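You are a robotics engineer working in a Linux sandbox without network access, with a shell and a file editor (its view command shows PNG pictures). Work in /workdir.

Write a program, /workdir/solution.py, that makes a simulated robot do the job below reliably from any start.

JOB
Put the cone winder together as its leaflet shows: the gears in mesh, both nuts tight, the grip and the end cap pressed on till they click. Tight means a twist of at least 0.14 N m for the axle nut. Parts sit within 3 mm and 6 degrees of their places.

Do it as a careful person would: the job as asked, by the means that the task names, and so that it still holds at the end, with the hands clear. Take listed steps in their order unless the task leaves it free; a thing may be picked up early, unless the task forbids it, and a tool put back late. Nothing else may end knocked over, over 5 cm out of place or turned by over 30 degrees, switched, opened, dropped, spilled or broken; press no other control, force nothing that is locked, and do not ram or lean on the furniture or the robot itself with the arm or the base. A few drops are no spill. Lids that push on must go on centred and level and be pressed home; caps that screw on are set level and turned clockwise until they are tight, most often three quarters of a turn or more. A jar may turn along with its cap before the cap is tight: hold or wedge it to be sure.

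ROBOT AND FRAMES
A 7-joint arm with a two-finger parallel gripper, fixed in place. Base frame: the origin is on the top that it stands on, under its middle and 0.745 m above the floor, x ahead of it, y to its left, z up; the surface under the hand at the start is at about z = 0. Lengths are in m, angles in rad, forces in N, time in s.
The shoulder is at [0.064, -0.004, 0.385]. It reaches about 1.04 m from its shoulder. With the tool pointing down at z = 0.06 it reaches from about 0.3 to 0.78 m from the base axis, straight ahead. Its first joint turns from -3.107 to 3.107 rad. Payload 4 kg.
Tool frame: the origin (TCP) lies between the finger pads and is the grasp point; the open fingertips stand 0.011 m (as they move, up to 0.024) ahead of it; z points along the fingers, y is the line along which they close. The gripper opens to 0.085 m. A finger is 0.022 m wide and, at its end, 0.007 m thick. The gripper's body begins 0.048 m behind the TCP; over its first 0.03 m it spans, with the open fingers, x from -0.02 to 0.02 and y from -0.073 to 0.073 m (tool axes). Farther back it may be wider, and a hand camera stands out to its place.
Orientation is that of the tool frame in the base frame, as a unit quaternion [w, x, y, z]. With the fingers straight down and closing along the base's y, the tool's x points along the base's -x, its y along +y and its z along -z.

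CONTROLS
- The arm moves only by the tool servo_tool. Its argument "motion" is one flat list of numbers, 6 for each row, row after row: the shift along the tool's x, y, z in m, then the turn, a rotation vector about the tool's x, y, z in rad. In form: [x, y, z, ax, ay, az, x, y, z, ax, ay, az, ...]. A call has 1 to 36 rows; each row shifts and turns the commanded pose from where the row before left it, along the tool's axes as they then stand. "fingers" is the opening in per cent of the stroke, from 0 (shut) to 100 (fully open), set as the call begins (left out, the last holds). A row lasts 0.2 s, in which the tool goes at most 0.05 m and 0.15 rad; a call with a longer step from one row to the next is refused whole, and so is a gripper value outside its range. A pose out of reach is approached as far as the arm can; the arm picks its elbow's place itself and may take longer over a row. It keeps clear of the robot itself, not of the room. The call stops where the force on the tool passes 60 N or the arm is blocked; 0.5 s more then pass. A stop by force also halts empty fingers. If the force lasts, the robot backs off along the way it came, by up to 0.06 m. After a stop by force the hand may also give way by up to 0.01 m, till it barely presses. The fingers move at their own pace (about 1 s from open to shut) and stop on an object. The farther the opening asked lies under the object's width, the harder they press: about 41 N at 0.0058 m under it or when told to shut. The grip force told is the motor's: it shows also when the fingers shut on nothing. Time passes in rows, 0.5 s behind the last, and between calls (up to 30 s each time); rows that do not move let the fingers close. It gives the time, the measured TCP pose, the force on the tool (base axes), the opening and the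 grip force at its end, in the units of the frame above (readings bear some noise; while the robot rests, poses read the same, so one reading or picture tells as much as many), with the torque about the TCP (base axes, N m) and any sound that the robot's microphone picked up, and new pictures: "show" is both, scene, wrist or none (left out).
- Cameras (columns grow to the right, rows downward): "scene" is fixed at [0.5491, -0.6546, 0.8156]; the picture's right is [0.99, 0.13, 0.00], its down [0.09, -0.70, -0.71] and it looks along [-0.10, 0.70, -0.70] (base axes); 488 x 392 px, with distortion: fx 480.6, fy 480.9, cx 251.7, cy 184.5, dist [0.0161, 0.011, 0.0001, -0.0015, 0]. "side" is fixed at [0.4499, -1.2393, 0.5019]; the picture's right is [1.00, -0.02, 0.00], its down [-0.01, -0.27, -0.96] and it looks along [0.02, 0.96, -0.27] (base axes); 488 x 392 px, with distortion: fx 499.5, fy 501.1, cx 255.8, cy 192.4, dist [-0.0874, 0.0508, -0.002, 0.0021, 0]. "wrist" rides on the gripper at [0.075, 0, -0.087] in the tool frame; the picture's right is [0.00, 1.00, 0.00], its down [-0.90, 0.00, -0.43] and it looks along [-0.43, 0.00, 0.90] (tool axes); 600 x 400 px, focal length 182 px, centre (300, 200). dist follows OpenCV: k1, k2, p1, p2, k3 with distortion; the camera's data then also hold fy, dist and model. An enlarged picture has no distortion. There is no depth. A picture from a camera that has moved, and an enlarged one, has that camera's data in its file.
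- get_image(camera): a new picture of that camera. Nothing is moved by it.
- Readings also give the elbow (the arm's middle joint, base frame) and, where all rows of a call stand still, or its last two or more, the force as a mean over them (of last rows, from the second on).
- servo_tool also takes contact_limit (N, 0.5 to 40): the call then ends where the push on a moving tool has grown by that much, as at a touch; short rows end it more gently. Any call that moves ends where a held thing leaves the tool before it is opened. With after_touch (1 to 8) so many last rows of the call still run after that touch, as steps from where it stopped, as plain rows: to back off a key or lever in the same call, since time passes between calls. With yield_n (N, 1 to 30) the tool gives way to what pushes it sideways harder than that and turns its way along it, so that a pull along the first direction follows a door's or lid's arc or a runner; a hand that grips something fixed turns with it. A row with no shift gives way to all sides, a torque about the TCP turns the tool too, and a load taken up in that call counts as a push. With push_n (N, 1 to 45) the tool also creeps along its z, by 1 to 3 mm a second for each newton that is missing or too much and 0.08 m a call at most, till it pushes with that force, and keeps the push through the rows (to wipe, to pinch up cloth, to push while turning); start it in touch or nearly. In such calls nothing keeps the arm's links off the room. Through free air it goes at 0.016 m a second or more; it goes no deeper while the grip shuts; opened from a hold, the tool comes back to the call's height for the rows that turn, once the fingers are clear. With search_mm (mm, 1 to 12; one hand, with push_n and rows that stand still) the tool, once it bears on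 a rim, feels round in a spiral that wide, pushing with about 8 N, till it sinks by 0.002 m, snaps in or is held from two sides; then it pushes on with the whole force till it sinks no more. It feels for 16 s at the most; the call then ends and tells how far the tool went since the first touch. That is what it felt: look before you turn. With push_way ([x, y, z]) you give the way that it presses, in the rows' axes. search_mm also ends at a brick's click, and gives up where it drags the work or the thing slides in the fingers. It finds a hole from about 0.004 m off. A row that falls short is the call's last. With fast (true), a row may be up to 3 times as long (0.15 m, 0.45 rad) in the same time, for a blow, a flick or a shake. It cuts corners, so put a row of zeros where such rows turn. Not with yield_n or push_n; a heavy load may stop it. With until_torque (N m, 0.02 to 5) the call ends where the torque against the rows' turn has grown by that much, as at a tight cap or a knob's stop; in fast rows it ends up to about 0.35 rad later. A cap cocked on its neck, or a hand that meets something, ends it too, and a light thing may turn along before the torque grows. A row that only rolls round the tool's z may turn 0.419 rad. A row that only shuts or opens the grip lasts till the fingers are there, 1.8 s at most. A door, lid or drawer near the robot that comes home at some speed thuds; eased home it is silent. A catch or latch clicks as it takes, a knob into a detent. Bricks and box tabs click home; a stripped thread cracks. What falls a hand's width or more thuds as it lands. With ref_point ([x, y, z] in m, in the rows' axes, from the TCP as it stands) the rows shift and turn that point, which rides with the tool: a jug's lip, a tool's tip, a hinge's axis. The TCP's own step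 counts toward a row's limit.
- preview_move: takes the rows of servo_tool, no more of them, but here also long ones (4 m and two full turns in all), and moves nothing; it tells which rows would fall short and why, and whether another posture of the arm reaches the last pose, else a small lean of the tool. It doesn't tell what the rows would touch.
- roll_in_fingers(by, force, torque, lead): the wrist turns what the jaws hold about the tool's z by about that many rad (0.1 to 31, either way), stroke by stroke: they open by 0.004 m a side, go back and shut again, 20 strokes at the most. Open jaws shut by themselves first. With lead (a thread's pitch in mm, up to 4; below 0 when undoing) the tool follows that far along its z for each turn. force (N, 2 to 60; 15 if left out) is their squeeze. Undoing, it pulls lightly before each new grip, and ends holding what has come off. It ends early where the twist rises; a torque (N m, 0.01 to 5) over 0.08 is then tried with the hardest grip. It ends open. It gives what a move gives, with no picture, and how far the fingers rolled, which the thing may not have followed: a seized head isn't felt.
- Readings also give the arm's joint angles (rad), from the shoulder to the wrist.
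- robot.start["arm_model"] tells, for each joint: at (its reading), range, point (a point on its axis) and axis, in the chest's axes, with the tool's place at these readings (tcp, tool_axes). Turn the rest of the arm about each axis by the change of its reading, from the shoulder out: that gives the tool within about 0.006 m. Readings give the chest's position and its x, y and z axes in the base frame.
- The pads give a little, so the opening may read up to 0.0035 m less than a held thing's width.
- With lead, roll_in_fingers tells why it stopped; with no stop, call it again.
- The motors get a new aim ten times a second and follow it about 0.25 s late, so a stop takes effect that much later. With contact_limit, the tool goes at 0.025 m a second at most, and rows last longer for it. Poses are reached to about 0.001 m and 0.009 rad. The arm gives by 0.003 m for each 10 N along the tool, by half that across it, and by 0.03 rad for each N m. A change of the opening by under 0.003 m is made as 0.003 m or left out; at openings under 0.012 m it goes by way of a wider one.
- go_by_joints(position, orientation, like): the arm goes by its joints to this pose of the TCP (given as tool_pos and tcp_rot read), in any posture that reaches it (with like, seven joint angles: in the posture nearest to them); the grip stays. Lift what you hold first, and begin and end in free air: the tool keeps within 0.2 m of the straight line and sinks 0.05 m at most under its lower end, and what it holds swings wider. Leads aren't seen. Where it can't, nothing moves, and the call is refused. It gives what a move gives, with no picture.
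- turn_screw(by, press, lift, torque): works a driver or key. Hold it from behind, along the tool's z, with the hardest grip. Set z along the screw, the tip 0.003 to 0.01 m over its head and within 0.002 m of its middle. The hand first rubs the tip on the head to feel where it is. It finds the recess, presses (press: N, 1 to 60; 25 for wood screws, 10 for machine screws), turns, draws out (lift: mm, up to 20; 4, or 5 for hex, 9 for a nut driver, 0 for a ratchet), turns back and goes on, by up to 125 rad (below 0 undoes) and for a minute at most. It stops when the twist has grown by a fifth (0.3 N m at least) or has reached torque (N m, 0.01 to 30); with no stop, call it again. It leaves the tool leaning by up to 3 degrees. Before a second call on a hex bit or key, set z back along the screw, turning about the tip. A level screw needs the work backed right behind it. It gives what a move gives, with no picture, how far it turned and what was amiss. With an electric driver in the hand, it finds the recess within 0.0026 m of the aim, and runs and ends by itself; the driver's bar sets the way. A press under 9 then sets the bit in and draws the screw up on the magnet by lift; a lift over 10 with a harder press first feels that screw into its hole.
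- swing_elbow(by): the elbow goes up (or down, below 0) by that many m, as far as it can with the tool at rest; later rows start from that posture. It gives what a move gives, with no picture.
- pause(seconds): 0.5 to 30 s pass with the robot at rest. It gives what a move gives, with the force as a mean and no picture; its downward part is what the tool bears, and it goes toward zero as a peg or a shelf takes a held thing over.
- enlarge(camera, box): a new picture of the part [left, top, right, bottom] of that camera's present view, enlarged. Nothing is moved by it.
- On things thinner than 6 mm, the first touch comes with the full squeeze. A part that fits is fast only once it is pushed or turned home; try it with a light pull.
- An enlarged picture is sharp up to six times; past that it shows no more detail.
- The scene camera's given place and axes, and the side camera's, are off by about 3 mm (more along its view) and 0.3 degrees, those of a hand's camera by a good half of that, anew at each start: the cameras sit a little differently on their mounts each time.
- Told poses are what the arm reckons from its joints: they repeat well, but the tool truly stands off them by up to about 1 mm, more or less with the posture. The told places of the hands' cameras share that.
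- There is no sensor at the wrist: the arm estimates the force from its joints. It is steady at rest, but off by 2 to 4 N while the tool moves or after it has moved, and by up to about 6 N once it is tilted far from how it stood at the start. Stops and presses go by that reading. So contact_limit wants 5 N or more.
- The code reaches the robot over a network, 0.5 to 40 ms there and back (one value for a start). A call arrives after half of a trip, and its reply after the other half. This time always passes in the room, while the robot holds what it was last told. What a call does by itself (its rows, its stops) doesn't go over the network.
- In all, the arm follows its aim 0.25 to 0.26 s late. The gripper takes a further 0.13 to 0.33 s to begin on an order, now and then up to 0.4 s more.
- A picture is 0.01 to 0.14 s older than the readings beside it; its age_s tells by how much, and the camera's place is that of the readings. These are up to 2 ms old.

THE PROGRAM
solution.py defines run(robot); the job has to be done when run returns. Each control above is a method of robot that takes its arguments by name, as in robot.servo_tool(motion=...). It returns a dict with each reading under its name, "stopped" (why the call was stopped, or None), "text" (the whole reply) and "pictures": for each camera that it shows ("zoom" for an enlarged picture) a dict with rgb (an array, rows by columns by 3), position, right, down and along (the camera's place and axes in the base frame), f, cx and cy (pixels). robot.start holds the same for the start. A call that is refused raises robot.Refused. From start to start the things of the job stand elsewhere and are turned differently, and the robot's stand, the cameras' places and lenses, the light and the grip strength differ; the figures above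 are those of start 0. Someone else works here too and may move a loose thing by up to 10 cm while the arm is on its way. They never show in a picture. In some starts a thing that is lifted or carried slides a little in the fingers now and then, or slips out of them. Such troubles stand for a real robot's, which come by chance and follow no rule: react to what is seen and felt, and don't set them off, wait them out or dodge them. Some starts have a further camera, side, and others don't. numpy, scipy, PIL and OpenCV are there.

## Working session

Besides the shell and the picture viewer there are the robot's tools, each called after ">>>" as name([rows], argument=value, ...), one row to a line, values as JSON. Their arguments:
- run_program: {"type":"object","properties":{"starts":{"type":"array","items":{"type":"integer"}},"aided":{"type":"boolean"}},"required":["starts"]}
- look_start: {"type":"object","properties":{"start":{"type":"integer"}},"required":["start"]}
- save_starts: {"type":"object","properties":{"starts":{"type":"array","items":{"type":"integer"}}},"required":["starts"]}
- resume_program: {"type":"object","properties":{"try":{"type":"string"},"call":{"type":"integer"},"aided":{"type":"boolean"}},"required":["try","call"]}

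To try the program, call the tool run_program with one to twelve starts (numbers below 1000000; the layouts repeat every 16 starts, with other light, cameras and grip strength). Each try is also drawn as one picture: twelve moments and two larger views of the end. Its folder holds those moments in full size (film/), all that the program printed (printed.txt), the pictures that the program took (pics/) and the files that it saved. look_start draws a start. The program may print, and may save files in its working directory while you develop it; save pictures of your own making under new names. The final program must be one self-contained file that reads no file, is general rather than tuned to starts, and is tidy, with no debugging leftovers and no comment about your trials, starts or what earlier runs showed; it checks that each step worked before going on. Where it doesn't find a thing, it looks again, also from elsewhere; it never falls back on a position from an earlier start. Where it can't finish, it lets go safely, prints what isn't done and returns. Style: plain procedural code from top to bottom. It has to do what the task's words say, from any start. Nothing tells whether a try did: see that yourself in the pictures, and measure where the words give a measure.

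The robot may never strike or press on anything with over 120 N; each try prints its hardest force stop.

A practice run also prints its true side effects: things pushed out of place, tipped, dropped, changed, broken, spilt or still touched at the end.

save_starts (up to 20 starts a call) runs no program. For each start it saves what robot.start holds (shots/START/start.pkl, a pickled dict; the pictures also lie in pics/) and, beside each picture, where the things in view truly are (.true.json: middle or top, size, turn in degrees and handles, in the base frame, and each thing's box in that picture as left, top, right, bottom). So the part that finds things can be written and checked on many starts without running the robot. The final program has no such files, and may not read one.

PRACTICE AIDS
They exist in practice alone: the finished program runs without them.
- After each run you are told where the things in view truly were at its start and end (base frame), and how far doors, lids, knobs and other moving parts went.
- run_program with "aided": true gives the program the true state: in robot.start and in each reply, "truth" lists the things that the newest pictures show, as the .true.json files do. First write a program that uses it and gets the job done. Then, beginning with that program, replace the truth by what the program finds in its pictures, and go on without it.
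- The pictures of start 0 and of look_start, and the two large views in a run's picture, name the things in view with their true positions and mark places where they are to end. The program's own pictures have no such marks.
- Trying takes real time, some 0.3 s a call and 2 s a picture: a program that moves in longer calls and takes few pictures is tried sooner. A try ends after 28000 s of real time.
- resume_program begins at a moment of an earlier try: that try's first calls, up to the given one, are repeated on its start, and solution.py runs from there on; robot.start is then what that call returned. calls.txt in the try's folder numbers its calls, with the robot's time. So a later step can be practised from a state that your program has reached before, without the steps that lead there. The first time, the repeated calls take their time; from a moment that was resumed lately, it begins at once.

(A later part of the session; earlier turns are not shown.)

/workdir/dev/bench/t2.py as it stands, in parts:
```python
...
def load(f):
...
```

>>> run_program(starts=[3001,3002,3003,3004,3005,3006,3007,3008,3009,3010,3011,3012])

```text
start 3001: the program ran to its end; ended at 1190 s after 590 calls; force stops 0; side effects: none; picture: runs/044_start3001/film.png
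truly, at the start (base frame, m): white spacer collar middle [0.482, 0.179, 0.005], turned 6.0 degrees; white spacer collar middle [0.173, 0.209, 0.005], turned -129.0 degrees; white spacer collar middle [0.315, 0.089, 0.005], turned -176.0 degrees; large crank gear middle [0.211, 0.299, 0.018], turned 4.0 degrees; dark idler gear middle [0.168, 0.465, 0.012], turned -152.0 degrees; geared spindle middle [0.564, 0.085, 0.05], turned -52.0 degrees; empty green card cone middle [0.431, 0.411, 0.055], turned -48.0 degrees; yarn guide middle [0.499, 0.405, 0.053], turned -154.0 degrees; blue tension roller middle [0.627, 0.25, 0.012], turned -151.0 degrees; axle nut middle [0.325, 0.214, 0.007], turned 90.0 degrees; axle nut middle [0.294, 0.147, 0.007], turned -150.0 degrees; red crank grip middle [0.471, 0.25, 0.024], turned -40.0 degrees; black end cap middle [0.34, 0.15, 0.007], turned -147.0 degrees; cone winder leaflet middle [0.454, 0.566, 0.133], turned -1.0 degrees; shaft lever middle [0.087, 0.5, 0.006], turned 0.0 degrees
truly, at the end (base frame, m): white spacer collar middle [0.347, 0.32, 0.023], turned 42.0 degrees; white spacer collar middle [0.427, 0.32, 0.023], turned -102.0 degrees; white spacer collar middle [0.479, 0.32, 0.023], turned -145.0 degrees; large crank gear middle [0.347, 0.32, 0.046], turned 0.0 degrees; dark idler gear middle [0.427, 0.32, 0.04], turned 161.0 degrees; geared spindle middle [0.479, 0.32, 0.078], turned -27.0 degrees; empty green card cone middle [0.48, 0.32, 0.103], turned -54.0 degrees; yarn guide middle [0.547, 0.347, 0.071], turned -180.0 degrees; blue tension roller middle [0.547, 0.29, 0.03], turned -85.0 degrees; axle nut middle [0.347, 0.32, 0.059], turned 87.0 degrees; axle nut middle [0.428, 0.32, 0.059], turned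 -135.0 degrees; red crank grip middle [0.31, 0.32, 0.064], turned 10.0 degrees; black end cap middle [0.547, 0.29, 0.05], turned -164.0 degrees; cone winder leaflet middle [0.454, 0.566, 0.133], turned -1.0 degrees; shaft lever middle [0.087, 0.5, 0.006], turned 0.0 degrees; shaft lever middle [0.043, 0.5, 0.006], turned 0.0 degrees
The cone winder is put together.

start 3002: the program ran to its end; ended at 1065 s after 484 calls; force stops 0; side effects: none; picture: runs/044_start3002/film.png
truly, at the start (base frame, m): white spacer collar middle [0.324, 0.153, 0.005], turned -168.0 degrees; white spacer collar middle [0.215, 0.22, 0.005], turned 12.0 degrees; white spacer collar middle [0.274, 0.165, 0.005], turned 19.0 degrees; large crank gear middle [0.185, 0.332, 0.018], turned -17.0 degrees; dark idler gear middle [0.166, 0.457, 0.012], turned -75.0 degrees; geared spindle middle [0.64, 0.334, 0.05], turned 94.0 degrees; empty green card cone middle [0.438, 0.127, 0.055], turned -173.0 degrees; yarn guide middle [0.6, 0.432, 0.053], turned -2.0 degrees; blue tension roller middle [0.621, 0.217, 0.012], turned 28.0 degrees; axle nut middle [0.415, 0.424, 0.007], turned -139.0 degrees; axle nut middle [0.546, 0.217, 0.007], turned 117.0 degrees; red crank grip middle [0.368, 0.25, 0.024], turned 21.0 degrees; black end cap middle [0.569, 0.12, 0.007], turned -111.0 degrees; cone winder leaflet middle [0.435, 0.564, 0.133], turned 0.0 degrees
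truly, at the end (base frame, m): white spacer collar middle [0.347, 0.32, 0.023], turned -152.0 degrees; white spacer collar middle [0.48, 0.32, 0.023], turned 0.0 degrees; white spacer collar middle [0.428, 0.32, 0.023], turned 25.0 degrees; large crank gear middle [0.347, 0.32, 0.046], turned -2.0 degrees; dark idler gear middle [0.428, 0.32, 0.04], turned -136.0 degrees; geared spindle middle [0.48, 0.32, 0.078], turned 149.0 degrees; empty green card cone middle [0.48, 0.321, 0.103], turned -156.0 degrees; yarn guide middle [0.547, 0.347, 0.071], turned -180.0 degrees; blue tension roller middle [0.547, 0.29, 0.03], turned 97.0 degrees; axle nut middle [0.347, 0.32, 0.059], turned -143.0 degrees; axle nut middle [0.428, 0.32, 0.059], turned 68.0 degrees; red crank grip middle [0.31, 0.321, 0.064], turned -51.0 degrees; black end cap middle [0.547, 0.29, 0.05], turned -82.0 degrees; cone winder leaflet middle [0.435, 0.564, 0.133], turned 0.0 degrees; shaft lever middle [0.087, 0.5, 0.006], turned 0.0 degrees; shaft lever middle [0.043, 0.5, 0.006], turned 0.0 degrees
The cone winder is put together.

start 3003: the program ran to its end; ended at 1116 s after 539 calls; force stops 0; side effects: none; picture: runs/044_start3003/film.png
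truly, at the start (base frame, m): white spacer collar middle [0.359, 0.152, 0.005], turned -114.0 degrees; white spacer collar middle [0.396, 0.218, 0.005], turned -52.0 degrees; white spacer collar middle [0.451, 0.237, 0.005], turned -149.0 degrees; large crank gear middle [0.259, 0.257, 0.018], turned 8.0 degrees; dark idler gear middle [0.264, 0.415, 0.012], turned 10.0 degrees; geared spindle middle [0.703, 0.236, 0.05], turned 6.0 degrees; empty green card cone middle [0.697, 0.415, 0.055], turned -104.0 degrees; yarn guide middle [0.662, 0.124, 0.053], turned 123.0 degrees; blue tension roller middle [0.58, 0.415, 0.012], turned 149.0 degrees; axle nut middle [0.527, 0.104, 0.007], turned 122.0 degrees; axle nut middle [0.577, 0.059, 0.007], turned -39.0 degrees; red crank grip middle [0.492, 0.187, 0.024], turned -18.0 degrees; black end cap middle [0.63, 0.198, 0.007], turned -98.0 degrees; cone winder leaflet middle [0.46, 0.566, 0.133], turned 0.0 degrees; shaft lever middle [0.137, 0.5, 0.006], turned 0.0 degrees
truly, at the end (base frame, m): white spacer collar middle [0.397, 0.32, 0.023], turned -76.0 degrees; white spacer collar middle [0.478, 0.32, 0.023], turned -82.0 degrees; large crank gear middle [0.397, 0.32, 0.046], turned 0.0 degrees; dark idler gear middle [0.478, 0.32, 0.04], turned -37.0 degrees; geared spindle middle [0.53, 0.32, 0.078], turned 16.0 degrees; empty green card cone middle [0.53, 0.319, 0.103], turned -112.0 degrees; yarn guide middle [0.597, 0.347, 0.071], turned 180.0 degrees; blue tension roller middle [0.597, 0.29, 0.03], turned -91.0 degrees; axle nut middle [0.478, 0.32, 0.059], turned 145.0 degrees; axle nut middle [0.397, 0.32, 0.059], turned -2.0 degrees; red crank grip middle [0.36, 0.32, 0.064], turned -18.0 degrees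; black end cap middle [0.597, 0.29, 0.05], turned -60.0 degrees; cone winder leaflet middle [0.46, 0.566, 0.133], turned 0.0 degrees; shaft lever middle [0.137, 0.5, 0.006], turned 0.0 degrees; shaft lever middle [0.093, 0.5, 0.006], turned 0.0 degrees; end rail middle [0.027, 0.337, 0.02], turned 0.0 degrees
The cone winder is put together.

start 3004: the program ran to its end; ended at 1061 s after 501 calls; force stops 0; side effects: none; picture: runs/044_start3004/film.png
truly, at the start (base frame, m): white spacer collar middle [0.417, 0.197, 0.005], turned 64.0 degrees; white spacer collar middle [0.58, 0.153, 0.005], turned 87.0 degrees; white spacer collar middle [0.494, 0.42, 0.005], turned 46.0 degrees; large crank gear middle [0.211, 0.276, 0.018], turned 6.0 degrees; dark idler gear middle [0.161, 0.444, 0.012], turned 23.0 degrees; geared spindle middle [0.633, 0.258, 0.05], turned -170.0 degrees; empty green card cone middle [0.528, 0.01, 0.055], turned -44.0 degrees; yarn guide middle [0.329, 0.43, 0.053], turned 166.0 degrees; blue tension roller middle [0.361, 0.109, 0.012], turned -17.0 degrees; axle nut middle [0.153, 0.526, 0.007], turned 75.0 degrees; axle nut middle [0.272, 0.048, 0.007], turned -36.0 degrees; red crank grip middle [0.365, 0.208, 0.024], turned -14.0 degrees; black end cap middle [0.552, 0.415, 0.007], turned -111.0 degrees; castle top middle [-0.023, 0.405, 0.023], turned 0.0 degrees; shaft lever middle [0.043, 0.5, 0.006], turned 0.0 degrees; shaft lever middle [0.087, 0.5, 0.006], turned 0.0 degrees
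truly, at the end (base frame, m): white spacer collar middle [0.479, 0.32, 0.023], turned 91.0 degrees; white spacer collar middle [0.428, 0.32, 0.023], turned 119.0 degrees; white spacer collar middle [0.347, 0.32, 0.023], turned 75.0 degrees; large crank gear middle [0.347, 0.32, 0.046], turned 0.0 degrees; dark idler gear middle [0.428, 0.32, 0.04], turned -39.0 degrees; geared spindle middle [0.48, 0.32, 0.078], turned -103.0 degrees; empty green card cone middle [0.48, 0.32, 0.103], turned -9.0 degrees; yarn guide middle [0.547, 0.347, 0.071], turned 180.0 degrees; blue tension roller middle [0.547, 0.29, 0.03], turned 67.0 degrees; axle nut middle [0.428, 0.32, 0.059], turned -12.0 degrees; axle nut middle [0.347, 0.32, 0.059], turned -19.0 degrees; red crank grip middle [0.31, 0.32, 0.064], turned 54.0 degrees; black end cap middle [0.547, 0.29, 0.051], turned -93.0 degrees; cone winder leaflet middle [0.435, 0.564, 0.133], turned 0.0 degrees; shaft lever middle [0.087, 0.5, 0.006], turned 0.0 degrees; shaft lever middle [0.043, 0.5, 0.006], turned 0.0 degrees
The cone winder is put together.

start 3005: the program ran to its end; ended at 1105 s after 518 calls; force stops 0; side effects: none; picture: runs/044_start3005/film.png
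truly, at the start (base frame, m): white spacer collar middle [0.401, 0.199, 0.005], turned -29.0 degrees; white spacer collar middle [0.316, 0.4, 0.005], turned -71.0 degrees; white spacer collar middle [0.255, 0.416, 0.005], turned -24.0 degrees; large crank gear middle [0.141, 0.367, 0.018], turned -12.0 degrees; dark idler gear middle [0.185, 0.235, 0.012], turned -49.0 degrees; geared spindle middle [0.622, 0.294, 0.05], turned -118.0 degrees; empty green card cone middle [0.549, 0.081, 0.055], turned 131.0 degrees; yarn guide middle [0.349, 0.167, 0.053], turned 150.0 degrees; blue tension roller middle [0.579, 0.426, 0.012], turned -135.0 degrees; axle nut middle [0.36, 0.425, 0.007], turned -103.0 degrees; axle nut middle [0.52, 0.427, 0.007], turned 78.0 degrees; red crank grip middle [0.39, 0.249, 0.024], turned -108.0 degrees; black end cap middle [0.631, 0.511, 0.007], turned -33.0 degrees
truly, at the end (base frame, m): white spacer collar middle [0.43, 0.32, 0.023], turned -56.0 degrees; large crank gear middle [0.297, 0.32, 0.046], turned -2.0 degrees; dark idler gear middle [0.378, 0.32, 0.04], turned -98.0 degrees; geared spindle middle [0.429, 0.32, 0.078], turned -105.0 degrees; empty green card cone middle [0.429, 0.32, 0.103], turned 161.0 degrees; yarn guide middle [0.497, 0.347, 0.071], turned -180.0 degrees; blue tension roller middle [0.497, 0.29, 0.03], turned -171.0 degrees; axle nut middle [0.297, 0.32, 0.059], turned -91.0 degrees; axle nut middle [0.378, 0.32, 0.059], turned 78.0 degrees; red crank grip middle [0.26, 0.322, 0.064], turned 180.0 degrees; black end cap middle [0.497, 0.29, 0.05], turned -142.0 degrees; cone winder leaflet middle [0.385, 0.564, 0.133], turned 0.0 degrees; shaft lever middle [0.037, 0.5, 0.006], turned 0.0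 degrees; shaft lever middle [-0.007, 0.5, 0.006], turned 0.0 degrees; end rail middle [-0.073, 0.337, 0.02], turned 0.0 degrees; blue warp roller middle [-0.06, 0.23, 0.023], turned 0.0 degrees
The cone winder is put together.

start 3006: the program ran to its end; ended at 1131 s after 570 calls; force stops 0; side effects: none; picture: runs/044_start3006/film.png
truly, at the start (base frame, m): white spacer collar middle [0.338, -0.111, 0.005], turned 80.0 degrees; white spacer collar middle [0.405, -0.113, 0.005], turned -66.0 degrees; white spacer collar middle [0.285, 0.019, 0.005], turned 23.0 degrees; large crank gear middle [0.354, 0.08, 0.018], turned -42.0 degrees; dark idler gear middle [0.253, -0.055, 0.012], turned -88.0 degrees; geared spindle middle [0.644, -0.062, 0.05], turned -124.0 degrees; empty green card cone middle [0.767, -0.181, 0.055], turned -50.0 degrees; yarn guide middle [0.532, -0.287, 0.053], turned 165.0 degrees; blue tension roller middle [0.687, -0.201, 0.012], turned 130.0 degrees; axle nut middle [0.504, -0.204, 0.007], turned -105.0 degrees; axle nut middle [0.37, -0.2, 0.007], turned -169.0 degrees; red crank grip middle [0.583, 0.029, 0.024], turned -55.0 degrees; black end cap middle [0.564, -0.241, 0.007], turned 75.0 degrees; cone winder leaflet middle [0.703, 0.089, 0.133], turned -44.0 degrees; dark swift arm middle [0.817, -0.3, 0.01], turned 45.0 degrees
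truly, at the end (base frame, m): white spacer collar middle [0.565, -0.113, 0.023], turned 65.0 degrees; white spacer collar middle [0.529, -0.076, 0.023], turned -45.0 degrees; white spacer collar middle [0.472, -0.019, 0.023], turned 1.0 degrees; large crank gear middle [0.472, -0.019, 0.046], turned -45.0 degrees; dark idler gear middle [0.528, -0.076, 0.04], turned -106.0 degrees; geared spindle middle [0.565, -0.112, 0.078], turned -95.0 degrees; empty green card cone middle [0.566, -0.112, 0.103], turned -58.0 degrees; yarn guide middle [0.632, -0.141, 0.071], turned -45.0 degrees; blue tension roller middle [0.592, -0.181, 0.03], turned 139.0 degrees; axle nut middle [0.529, -0.076, 0.059], turned -62.0 degrees; axle nut middle [0.472, -0.019, 0.059], turned -137.0 degrees; red crank grip middle [0.446, 0.007, 0.064], turned -79.0 degrees; black end cap middle [0.592, -0.181, 0.05], turned 30.0 degrees; cone winder leaflet middle [0.703, 0.089, 0.133], turned -44.0 degrees; shaft lever middle [0.415, 0.292, 0.006], turned -45.0 degrees; shaft lever middle [0.384, 0.323, 0.006], turned -45.0 degrees
The cone winder is put together.

start 3007: the program ran to its end; ended at 954 s after 452 calls; force stops 0; side effects: none; picture: runs/044_start3007/film.png
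truly, at the start (base frame, m): white spacer collar middle [0.43, 0.181, 0.005], turned 159.0 degrees; white spacer collar middle [0.362, 0.166, 0.005], turned -145.0 degrees; white spacer collar middle [0.327, 0.06, 0.005], turned -47.0 degrees; large crank gear middle [0.181, 0.245, 0.018], turned -2.0 degrees; dark idler gear middle [0.201, 0.382, 0.012], turned -76.0 degrees; geared spindle middle [0.602, 0.16, 0.05], turned 123.0 degrees; empty green card cone middle [0.655, 0.369, 0.055], turned -7.0 degrees; yarn guide middle [0.587, 0.422, 0.053], turned 149.0 degrees; blue tension roller middle [0.359, 0.234, 0.012], turned 85.0 degrees; axle nut middle [0.427, 0.088, 0.007], turned 59.0 degrees; axle nut middle [0.476, 0.172, 0.007], turned 133.0 degrees; red crank grip middle [0.374, 0.408, 0.024], turned -121.0 degrees; black end cap middle [0.648, 0.259, 0.007], turned -120.0 degrees
truly, at the end (base frame, m): white spacer collar middle [0.428, 0.32, 0.023], turned -173.0 degrees; white spacer collar middle [0.347, 0.32, 0.023], turned -142.0 degrees; white spacer collar middle [0.479, 0.32, 0.023], turned -41.0 degrees; large crank gear middle [0.347, 0.32, 0.046], turned -1.0 degrees; dark idler gear middle [0.428, 0.32, 0.04], turned -138.0 degrees; geared spindle middle [0.479, 0.32, 0.078], turned 152.0 degrees; empty green card cone middle [0.48, 0.32, 0.103], turned -1.0 degrees; yarn guide middle [0.547, 0.347, 0.071], turned 180.0 degrees; blue tension roller middle [0.547, 0.29, 0.03], turned 25.0 degrees; axle nut middle [0.347, 0.32, 0.059], turned 94.0 degrees; axle nut middle [0.428, 0.32, 0.059], turned 151.0 degrees; red crank grip middle [0.31, 0.321, 0.064], turned 175.0 degrees; black end cap middle [0.547, 0.29, 0.051], turned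 -120.0 degrees; cone winder leaflet middle [0.435, 0.564, 0.133], turned 0.0 degrees; shaft lever middle [0.087, 0.5, 0.006], turned 0.0 degrees; shaft lever middle [0.043, 0.5, 0.006], turned 0.0 degrees
The cone winder is put together.

start 3008: the program ran to its end; ended at 1281 s after 599 calls; force stops 0; side effects: none; picture: runs/044_start3008/film.png
truly, at the start (base frame, m): white spacer collar middle [0.38, -0.091, 0.005], turned -36.0 degrees; white spacer collar middle [0.572, 0.012, 0.005], turned -102.0 degrees; white spacer collar middle [0.574, -0.189, 0.005], turned 50.0 degrees; large crank gear middle [0.302, 0.223, 0.018], turned 44.0 degrees; dark idler gear middle [0.387, 0.317, 0.012], turned 64.0 degrees; geared spindle middle [0.406, -0.177, 0.05], turned 29.0 degrees; empty green card cone middle [0.777, -0.055, 0.055], turned -144.0 degrees; yarn guide middle [0.678, -0.093, 0.053], turned 123.0 degrees; blue tension roller middle [0.6, -0.139, 0.012], turned -106.0 degrees; axle nut middle [0.486, -0.202, 0.007], turned -87.0 degrees; axle nut middle [0.31, -0.067, 0.007], turned -91.0 degrees; red crank grip middle [0.174, -0.056, 0.024], turned -151.0 degrees; black end cap middle [0.508, 0.064, 0.007], turned -5.0 degrees; cone winder leaflet middle [0.635, 0.162, 0.133], turned -45.0 degrees; shaft lever middle [0.344, 0.363, 0.006], turned -45.0 degrees
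truly, at the end (base frame, m): white spacer collar middle [0.401, 0.052, 0.023], turned 51.0 degrees; white spacer collar middle [0.495, -0.042, 0.023], turned 148.0 degrees; large crank gear middle [0.401, 0.052, 0.046], turned -46.0 degrees; dark idler gear middle [0.458, -0.005, 0.04], turned -62.0 degrees; geared spindle middle [0.494, -0.042, 0.078], turned 80.0 degrees; empty green card cone middle [0.494, -0.042, 0.103], turned 99.0 degrees; yarn guide middle [0.562, -0.07, 0.071], turned 135.0 degrees; blue tension roller middle [0.521, -0.111, 0.03], turned -121.0 degrees; axle nut middle [0.401, 0.052, 0.059], turned -48.0 degrees; axle nut middle [0.458, -0.005, 0.059], turned -89.0 degrees; red crank grip middle [0.375, 0.078, 0.064], turned -144.0 degrees; black end cap middle [0.521, -0.111, 0.05], turned -73.0 degrees; cone winder leaflet middle [0.635, 0.162, 0.133], turned -45.0 degrees; shaft lever middle [0.344, 0.363, 0.006], turned -45.0 degrees; shaft lever middle [0.313, 0.394, 0.006], turned -45.0 degrees; end rail middle [0.151, 0.325, 0.02], turned -45.0 degrees
The cone winder is put together.

start 3009: the program ran to its end; ended at 1145 s after 583 calls; force stops 0; side effects: none; picture: runs/044_start3009/film.png
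truly, at the start (base frame, m): white spacer collar middle [0.398, 0.421, 0.005], turned -60.0 degrees; white spacer collar middle [0.669, 0.071, 0.005], turned 68.0 degrees; white spacer collar middle [0.703, 0.158, 0.005], turned -75.0 degrees; large crank gear middle [0.245, 0.305, 0.018], turned 0.0 degrees; dark idler gear middle [0.275, 0.407, 0.012], turned -88.0 degrees; geared spindle middle [0.697, 0.34, 0.05], turned -31.0 degrees; empty green card cone middle [0.679, 0.421, 0.055], turned -88.0 degrees; yarn guide middle [0.525, 0.404, 0.053], turned -19.0 degrees; blue tension roller middle [0.587, 0.156, 0.012], turned -151.0 degrees; axle nut middle [0.39, 0.124, 0.007], turned 11.0 degrees; axle nut middle [0.467, 0.419, 0.007], turned 154.0 degrees; red crank grip middle [0.33, 0.251, 0.024], turned -152.0 degrees; black end cap middle [0.648, 0.209, 0.007], turned 86.0 degrees; cone winder leaflet middle [0.5, 0.566, 0.133], turned 1.0 degrees; shaft lever middle [0.137, 0.5, 0.006], turned 0.0 degrees; shaft lever middle [0.093, 0.5, 0.006], turned 0.0 degrees
truly, at the end (base frame, m): white spacer collar middle [0.529, 0.32, 0.023], turned -83.0 degrees; white spacer collar middle [0.478, 0.32, 0.023], turned 146.0 degrees; white spacer collar middle [0.397, 0.32, 0.023], turned -52.0 degrees; large crank gear middle [0.397, 0.32, 0.046], turned 0.0 degrees; dark idler gear middle [0.478, 0.32, 0.04], turned -78.0 degrees; geared spindle middle [0.53, 0.32, 0.078], turned -28.0 degrees; empty green card cone middle [0.53, 0.32, 0.103], turned -76.0 degrees; yarn guide middle [0.597, 0.347, 0.071], turned 0.0 degrees; blue tension roller middle [0.597, 0.29, 0.03], turned -139.0 degrees; axle nut middle [0.478, 0.32, 0.059], turned 61.0 degrees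; axle nut middle [0.397, 0.32, 0.059], turned 71.0 degrees; red crank grip middle [0.36, 0.32, 0.064], turned 180.0 degrees; black end cap middle [0.597, 0.29, 0.051], turned 74.0 degrees; cone winder leaflet middle [0.5, 0.566, 0.133], turned 1.0 degrees; shaft lever middle [0.137, 0.5, 0.006], turned 0.0 degrees; shaft lever middle [0.093, 0.5, 0.006], turned 0.0 degrees
The cone winder is put together.

start 3010: the program ran to its end; ended at 1057 s after 506 calls; force stops 0; side effects: none; picture: runs/044_start3010/film.png
truly, at the start (base frame, m): white spacer collar middle [0.196, 0.391, 0.005], turned 120.0 degrees; white spacer collar middle [0.568, 0.205, 0.005], turned -120.0 degrees; white spacer collar middle [0.643, 0.117, 0.005], turned -139.0 degrees; large crank gear middle [0.301, 0.179, 0.018], turned -115.0 degrees; dark idler gear middle [0.282, 0.331, 0.012], turned 2.0 degrees; geared spindle middle [0.695, 0.273, 0.05], turned 15.0 degrees; empty green card cone middle [0.458, 0.091, 0.055], turned -28.0 degrees; yarn guide middle [0.692, 0.411, 0.053], turned 127.0 degrees; blue tension roller middle [0.464, 0.203, 0.012], turned 57.0 degrees; axle nut middle [0.211, 0.494, 0.007], turned -127.0 degrees; axle nut middle [0.528, 0.43, 0.007], turned 155.0 degrees; red crank grip middle [0.372, 0.419, 0.024], turned -97.0 degrees; black end cap middle [0.544, 0.077, 0.007], turned 50.0 degrees
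truly, at the end (base frame, m): white spacer collar middle [0.397, 0.32, 0.023], turned 112.0 degrees; white spacer collar middle [0.478, 0.32, 0.023], turned -150.0 degrees; white spacer collar middle [0.53, 0.32, 0.023], turned -121.0 degrees; large crank gear middle [0.397, 0.32, 0.046], turned -2.0 degrees; dark idler gear middle [0.478, 0.32, 0.04], turned -36.0 degrees; geared spindle middle [0.529, 0.32, 0.078], turned 21.0 degrees; empty green card cone middle [0.53, 0.32, 0.103], turned -4.0 degrees; yarn guide middle [0.597, 0.347, 0.071], turned 180.0 degrees; blue tension roller middle [0.597, 0.29, 0.03], turned 34.0 degrees; axle nut middle [0.478, 0.32, 0.059], turned -72.0 degrees; axle nut middle [0.397, 0.32, 0.059], turned 154.0 degrees; red crank grip middle [0.36, 0.321, 0.064], turned -131.0 degrees; black end cap middle [0.597, 0.29, 0.05], turned 39.0 degrees; cone winder leaflet middle [0.477, 0.567, 0.133], turned 1.0 degrees; shaft lever middle [0.137, 0.5, 0.006], turned 0.0 degrees; shaft lever middle [0.093, 0.5, 0.006], turned 0.0 degrees
The cone winder is put together.

start 3011: the program ran to its end; ended at 1145 s after 565 calls; force stops 0; side effects: none; picture: runs/044_start3011/film.png
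truly, at the start (base frame, m): white spacer collar middle [0.214, -0.245, 0.005], turned 15.0 degrees; white spacer collar middle [0.199, -0.561, 0.005], turned -63.0 degrees; white spacer collar middle [0.435, -0.531, 0.005], turned -137.0 degrees; large crank gear middle [0.325, -0.296, 0.018], turned -87.0 degrees; dark idler gear middle [0.447, -0.262, 0.012], turned -175.0 degrees; geared spindle middle [0.248, -0.738, 0.05], turned -2.0 degrees; empty green card cone middle [0.416, -0.699, 0.055], turned 164.0 degrees; yarn guide middle [0.208, -0.641, 0.053], turned -63.0 degrees; blue tension roller middle [0.134, -0.39, 0.012], turned -29.0 degrees; axle nut middle [0.096, -0.657, 0.007], turned -159.0 degrees; axle nut middle [0.151, -0.528, 0.007], turned 127.0 degrees; red crank grip middle [0.216, -0.301, 0.024], turned 86.0 degrees; black end cap middle [0.145, -0.691, 0.007], turned -51.0 degrees; cone winder leaflet middle [0.564, -0.535, 0.133], turned -90.0 degrees
truly, at the end (base frame, m): white spacer collar middle [0.32, -0.579, 0.023], turned 1.0 degrees; white spacer collar middle [0.32, -0.528, 0.023], turned -86.0 degrees; white spacer collar middle [0.32, -0.447, 0.023], turned -13.0 degrees; large crank gear middle [0.32, -0.447, 0.046], turned -89.0 degrees; dark idler gear middle [0.32, -0.528, 0.04], turned 130.0 degrees; geared spindle middle [0.32, -0.579, 0.078], turned 14.0 degrees; empty green card cone middle [0.321, -0.579, 0.103], turned 169.0 degrees; yarn guide middle [0.347, -0.647, 0.071], turned 90.0 degrees; blue tension roller middle [0.29, -0.647, 0.03], turned 54.0 degrees; axle nut middle [0.32, -0.528, 0.059], turned -140.0 degrees; axle nut middle [0.32, -0.447, 0.059], turned -134.0 degrees; red crank grip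 middle [0.319, -0.41, 0.064], turned 77.0 degrees; black end cap middle [0.29, -0.647, 0.05], turned -45.0 degrees; cone winder leaflet middle [0.564, -0.535, 0.133], turned -90.0 degrees; shaft lever middle [0.5, -0.187, 0.006], turned -90.0 degrees; shaft lever middle [0.5, -0.143, 0.006], turned -90.0 degrees
The cone winder is put together.

start 3012: the program ran to its end; ended at 1309 s after 591 calls; force stops 0; side effects: none; picture: runs/044_start3012/film.png
truly, at the start (base frame, m): white spacer collar middle [0.607, -0.017, 0.005], turned -114.0 degrees; white spacer collar middle [0.51, 0.098, 0.005], turned 131.0 degrees; white spacer collar middle [0.496, -0.335, 0.005], turned 117.0 degrees; large crank gear middle [0.339, -0.102, 0.018], turned 136.0 degrees; dark idler gear middle [0.366, 0.141, 0.012], turned 18.0 degrees; geared spindle middle [0.457, -0.208, 0.05], turned 23.0 degrees; empty green card cone middle [0.724, -0.178, 0.055], turned 22.0 degrees; yarn guide middle [0.893, -0.086, 0.053], turned 39.0 degrees; blue tension roller middle [0.428, -0.407, 0.012], turned -101.0 degrees; axle nut middle [0.444, 0.092, 0.007], turned 154.0 degrees; axle nut middle [0.466, -0.126, 0.007], turned 39.0 degrees; red crank grip middle [0.227, -0.184, 0.024], turned -114.0 degrees; black end cap middle [0.685, -0.253, 0.007], turned 12.0 degrees; shaft lever middle [0.415, 0.292, 0.006], turned -45.0 degrees; cone winder leaflet middle [0.706, 0.091, 0.133], turned -45.0 degrees; shaft lever middle [0.384, 0.323, 0.006], turned -45.0 degrees
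truly, at the end (base frame, m): white spacer collar middle [0.472, -0.019, 0.023], turned -2.0 degrees; white spacer collar middle [0.566, -0.112, 0.023], turned -154.0 degrees; white spacer collar middle [0.529, -0.076, 0.023], turned 140.0 degrees; large crank gear middle [0.472, -0.019, 0.046], turned -46.0 degrees; dark idler gear middle [0.529, -0.076, 0.04], turned -42.0 degrees; geared spindle middle [0.565, -0.112, 0.078], turned 79.0 degrees; empty green card cone middle [0.566, -0.113, 0.103], turned 26.0 degrees; yarn guide middle [0.632, -0.141, 0.071], turned 135.0 degrees; blue tension roller middle [0.592, -0.181, 0.03], turned 58.0 degrees; axle nut middle [0.472, -0.019, 0.059], turned 174.0 degrees; axle nut middle [0.529, -0.076, 0.059], turned -3.0 degrees; red crank grip middle [0.446, 0.007, 0.064], turned 25.0 degrees; black end cap middle [0.592, -0.182, 0.051], turned 49.0 degrees; cone winder leaflet middle [0.686, 0.116, 0.133], turned -46.0 degrees; shaft lever middle [0.415, 0.292, 0.006], turned -45.0 degrees; shaft lever middle [0.384, 0.323, 0.006], turned -45.0 degrees
The cone winder is put together.
```

```bash
cd /workdir; cmp solution.py /tmp/solution_v044.py && echo same; ls runs/044_start3001/pics | head -8; ls runs/044_start3001/pics | wc -l; cat runs/044_start3001/pics/$(ls runs/044_start3001/pics | grep json | tail -1); echo; head -3 runs/044_start3001/calls.txt
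python3 - <<'E'
import glob,json,os
for d in sorted(glob.glob('/workdir/runs/044_start*')):
    out=[]
    for f in sorted(glob.glob(d+'/pics/*zoom*.json')):
        j=json.load(open(f)); p=j.get('position')
        out.append((os.path.basename(f)[:3],p[2]))
    print(d[-4:],len(out),''.join('H' if z>0.37 else '.' for _,z in out), 'rolls',open(d+'/calls.txt').read().count('roll_in'))
E
```

```text
same
000_scene.json
000_scene.png
000_side.json
000_side.png
000_wrist.json
000_wrist.png
001_zoom.json
001_zoom.png
330
{"position": [0.3961, 0.3762, 0.2452], "right": [0.7413, -0.6712, 0.0046], "down": [-0.6082, -0.6688, 0.4277], "along": [-0.284, -0.3199, -0.9039], "f": 652.4, "cx": 302.9, "cy": 268.3, "age_s": 0.028}
1 0.0 s enlarge
2 3.8 s servo_tool
3 10.9 s go_by_joints
3001 158 HH........HHHHHH.............HHHHHHHHHHHHHHHH.........................HHHHH....HHHHH.......................................................................... rolls 6
3002 128 HH........HHHHHH.............................................................................HHHHH.............................. rolls 6
3003 143 HH........HHHHHH..HHHHHHHHHH.....................................................................................................HHHHH......... rolls 6
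3004 133 HH........HHHHHH...........................................HHHHH..................................................................... rolls 6
3005 136 HH........HHHHHH..HHHHH.....................................................................................HHHHH....................... rolls 6
3006 153 HH........HHHHHH......HHHHH...................................HHHHH.........................................................................HHHHH........ rolls 6
3007 119 HH........HHHHHH....................................................................................................... rolls 6
3008 159 HH........HHHHHHHHHH..................................................HHHHHHHH...............HHHHH................................................HHHHH........ rolls 6
3009 157 HH........HHHHHH...........HHHHH........................................HHHHH..........................HHHHH....................................HHHHH........ rolls 6
3010 134 HH........HHHHHH.............................................................................................HHHHHHHHHH............... rolls 6
3011 149 HH........HHHHHH........................HHHHH..................................................HHHHH....................................HHHHH........ rolls 6
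3012 161 HH........HHHHHH.............................................................HHHHH..................................HHHHHHHHH......HHHHHHHHHHHHHHH............... rolls 6
```

View /workdir/runs/044_start3008/film.png

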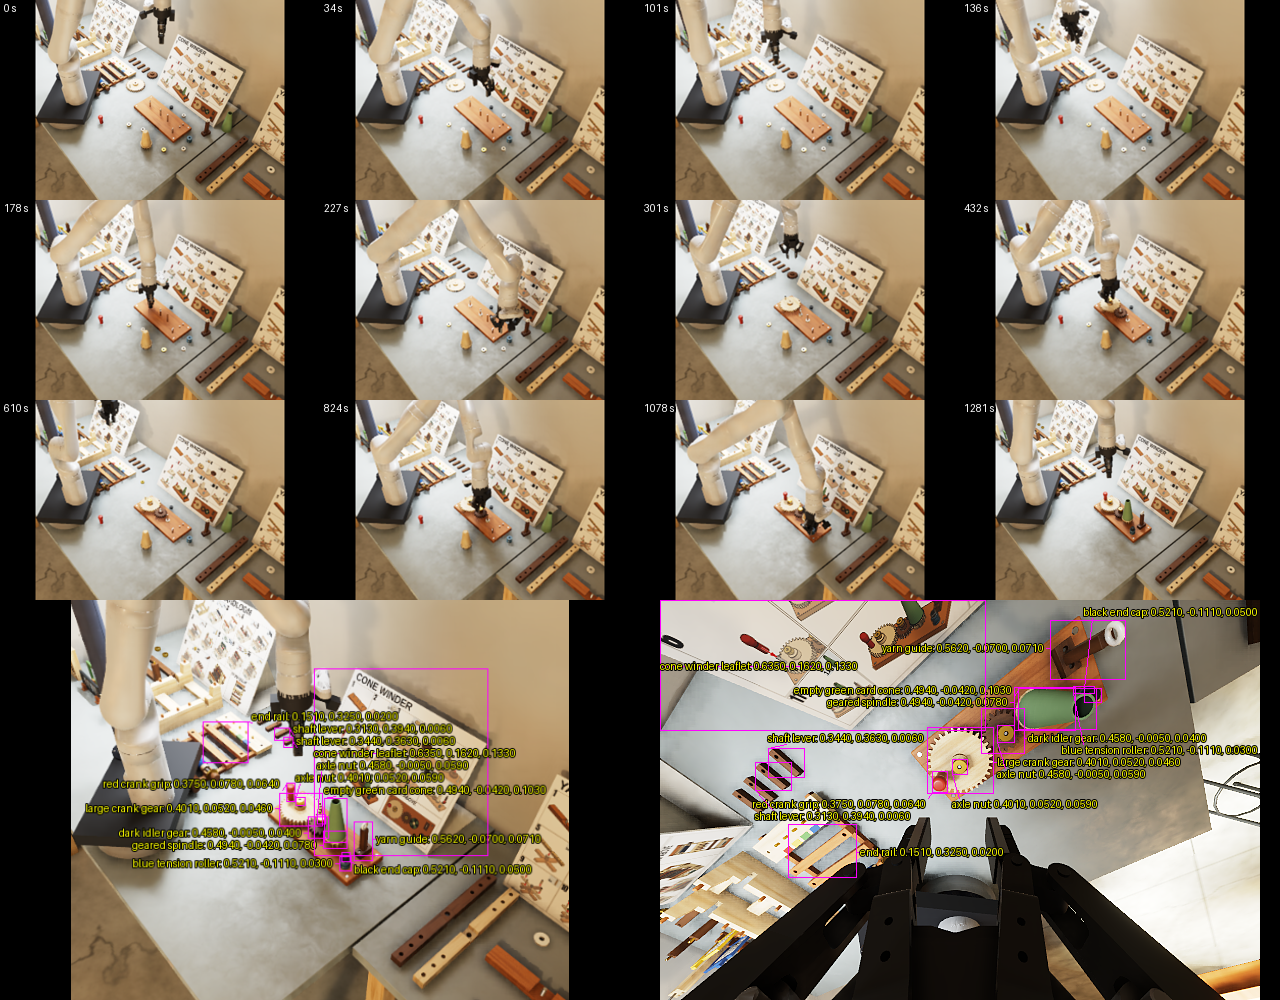

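```bash
cd /workdir; python3 - <<'E'
import glob,json,os,cv2,numpy as np
tiles=[]
for d in sorted(glob.glob('/workdir/runs/044_start*')):
    fs=sorted(glob.glob(d+'/pics/*zoom*.json')); H=[json.load(open(f))['position'][2]>0.37 for f in fs]
    i=17
    while i<len(fs):
        if H[i] and not H[i-1]:
            j=i
            while j<len(fs) and H[j]: j+=1
            ims=[cv2.resize(cv2.imread(fs[k].replace('.json','.png')),(180,120),interpolation=cv2.INTER_AREA) for k in (i-2,i-1,j-1)]
            t=np.hstack(ims+[np.zeros((120,10,3),np.uint8)]); cv2.putText(t,f"{d[-4:]} {os.path.basename(fs[i])[:3]} n{j-i}",(2,12),0,0.45,(0,0,255),1); tiles.append(t); i=j
        i+=1
while len(tiles)%3: tiles.append(0*tiles[0])
cv2.imwrite('/tmp/searches.png',np.vstack([np.hstack(tiles[k:k+3]) for k in range(0,len(tiles),3)])); print(len(tiles))
E
```

```text
27
```

View /tmp/searches.png

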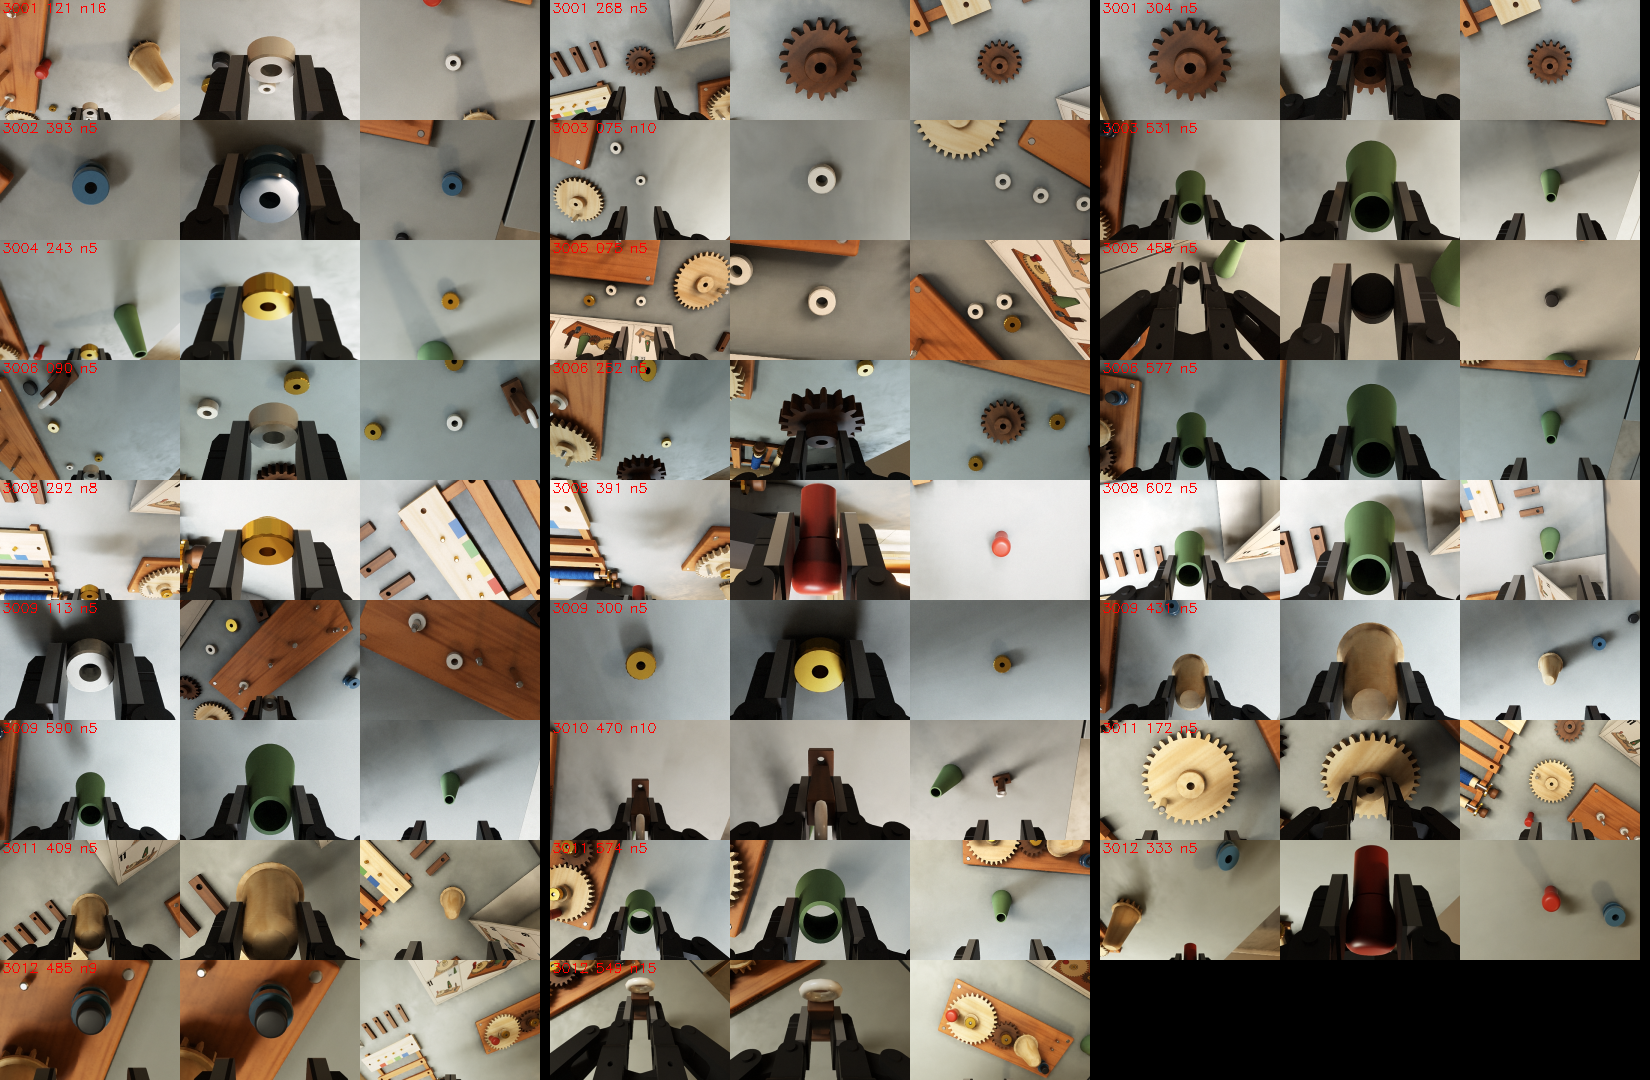

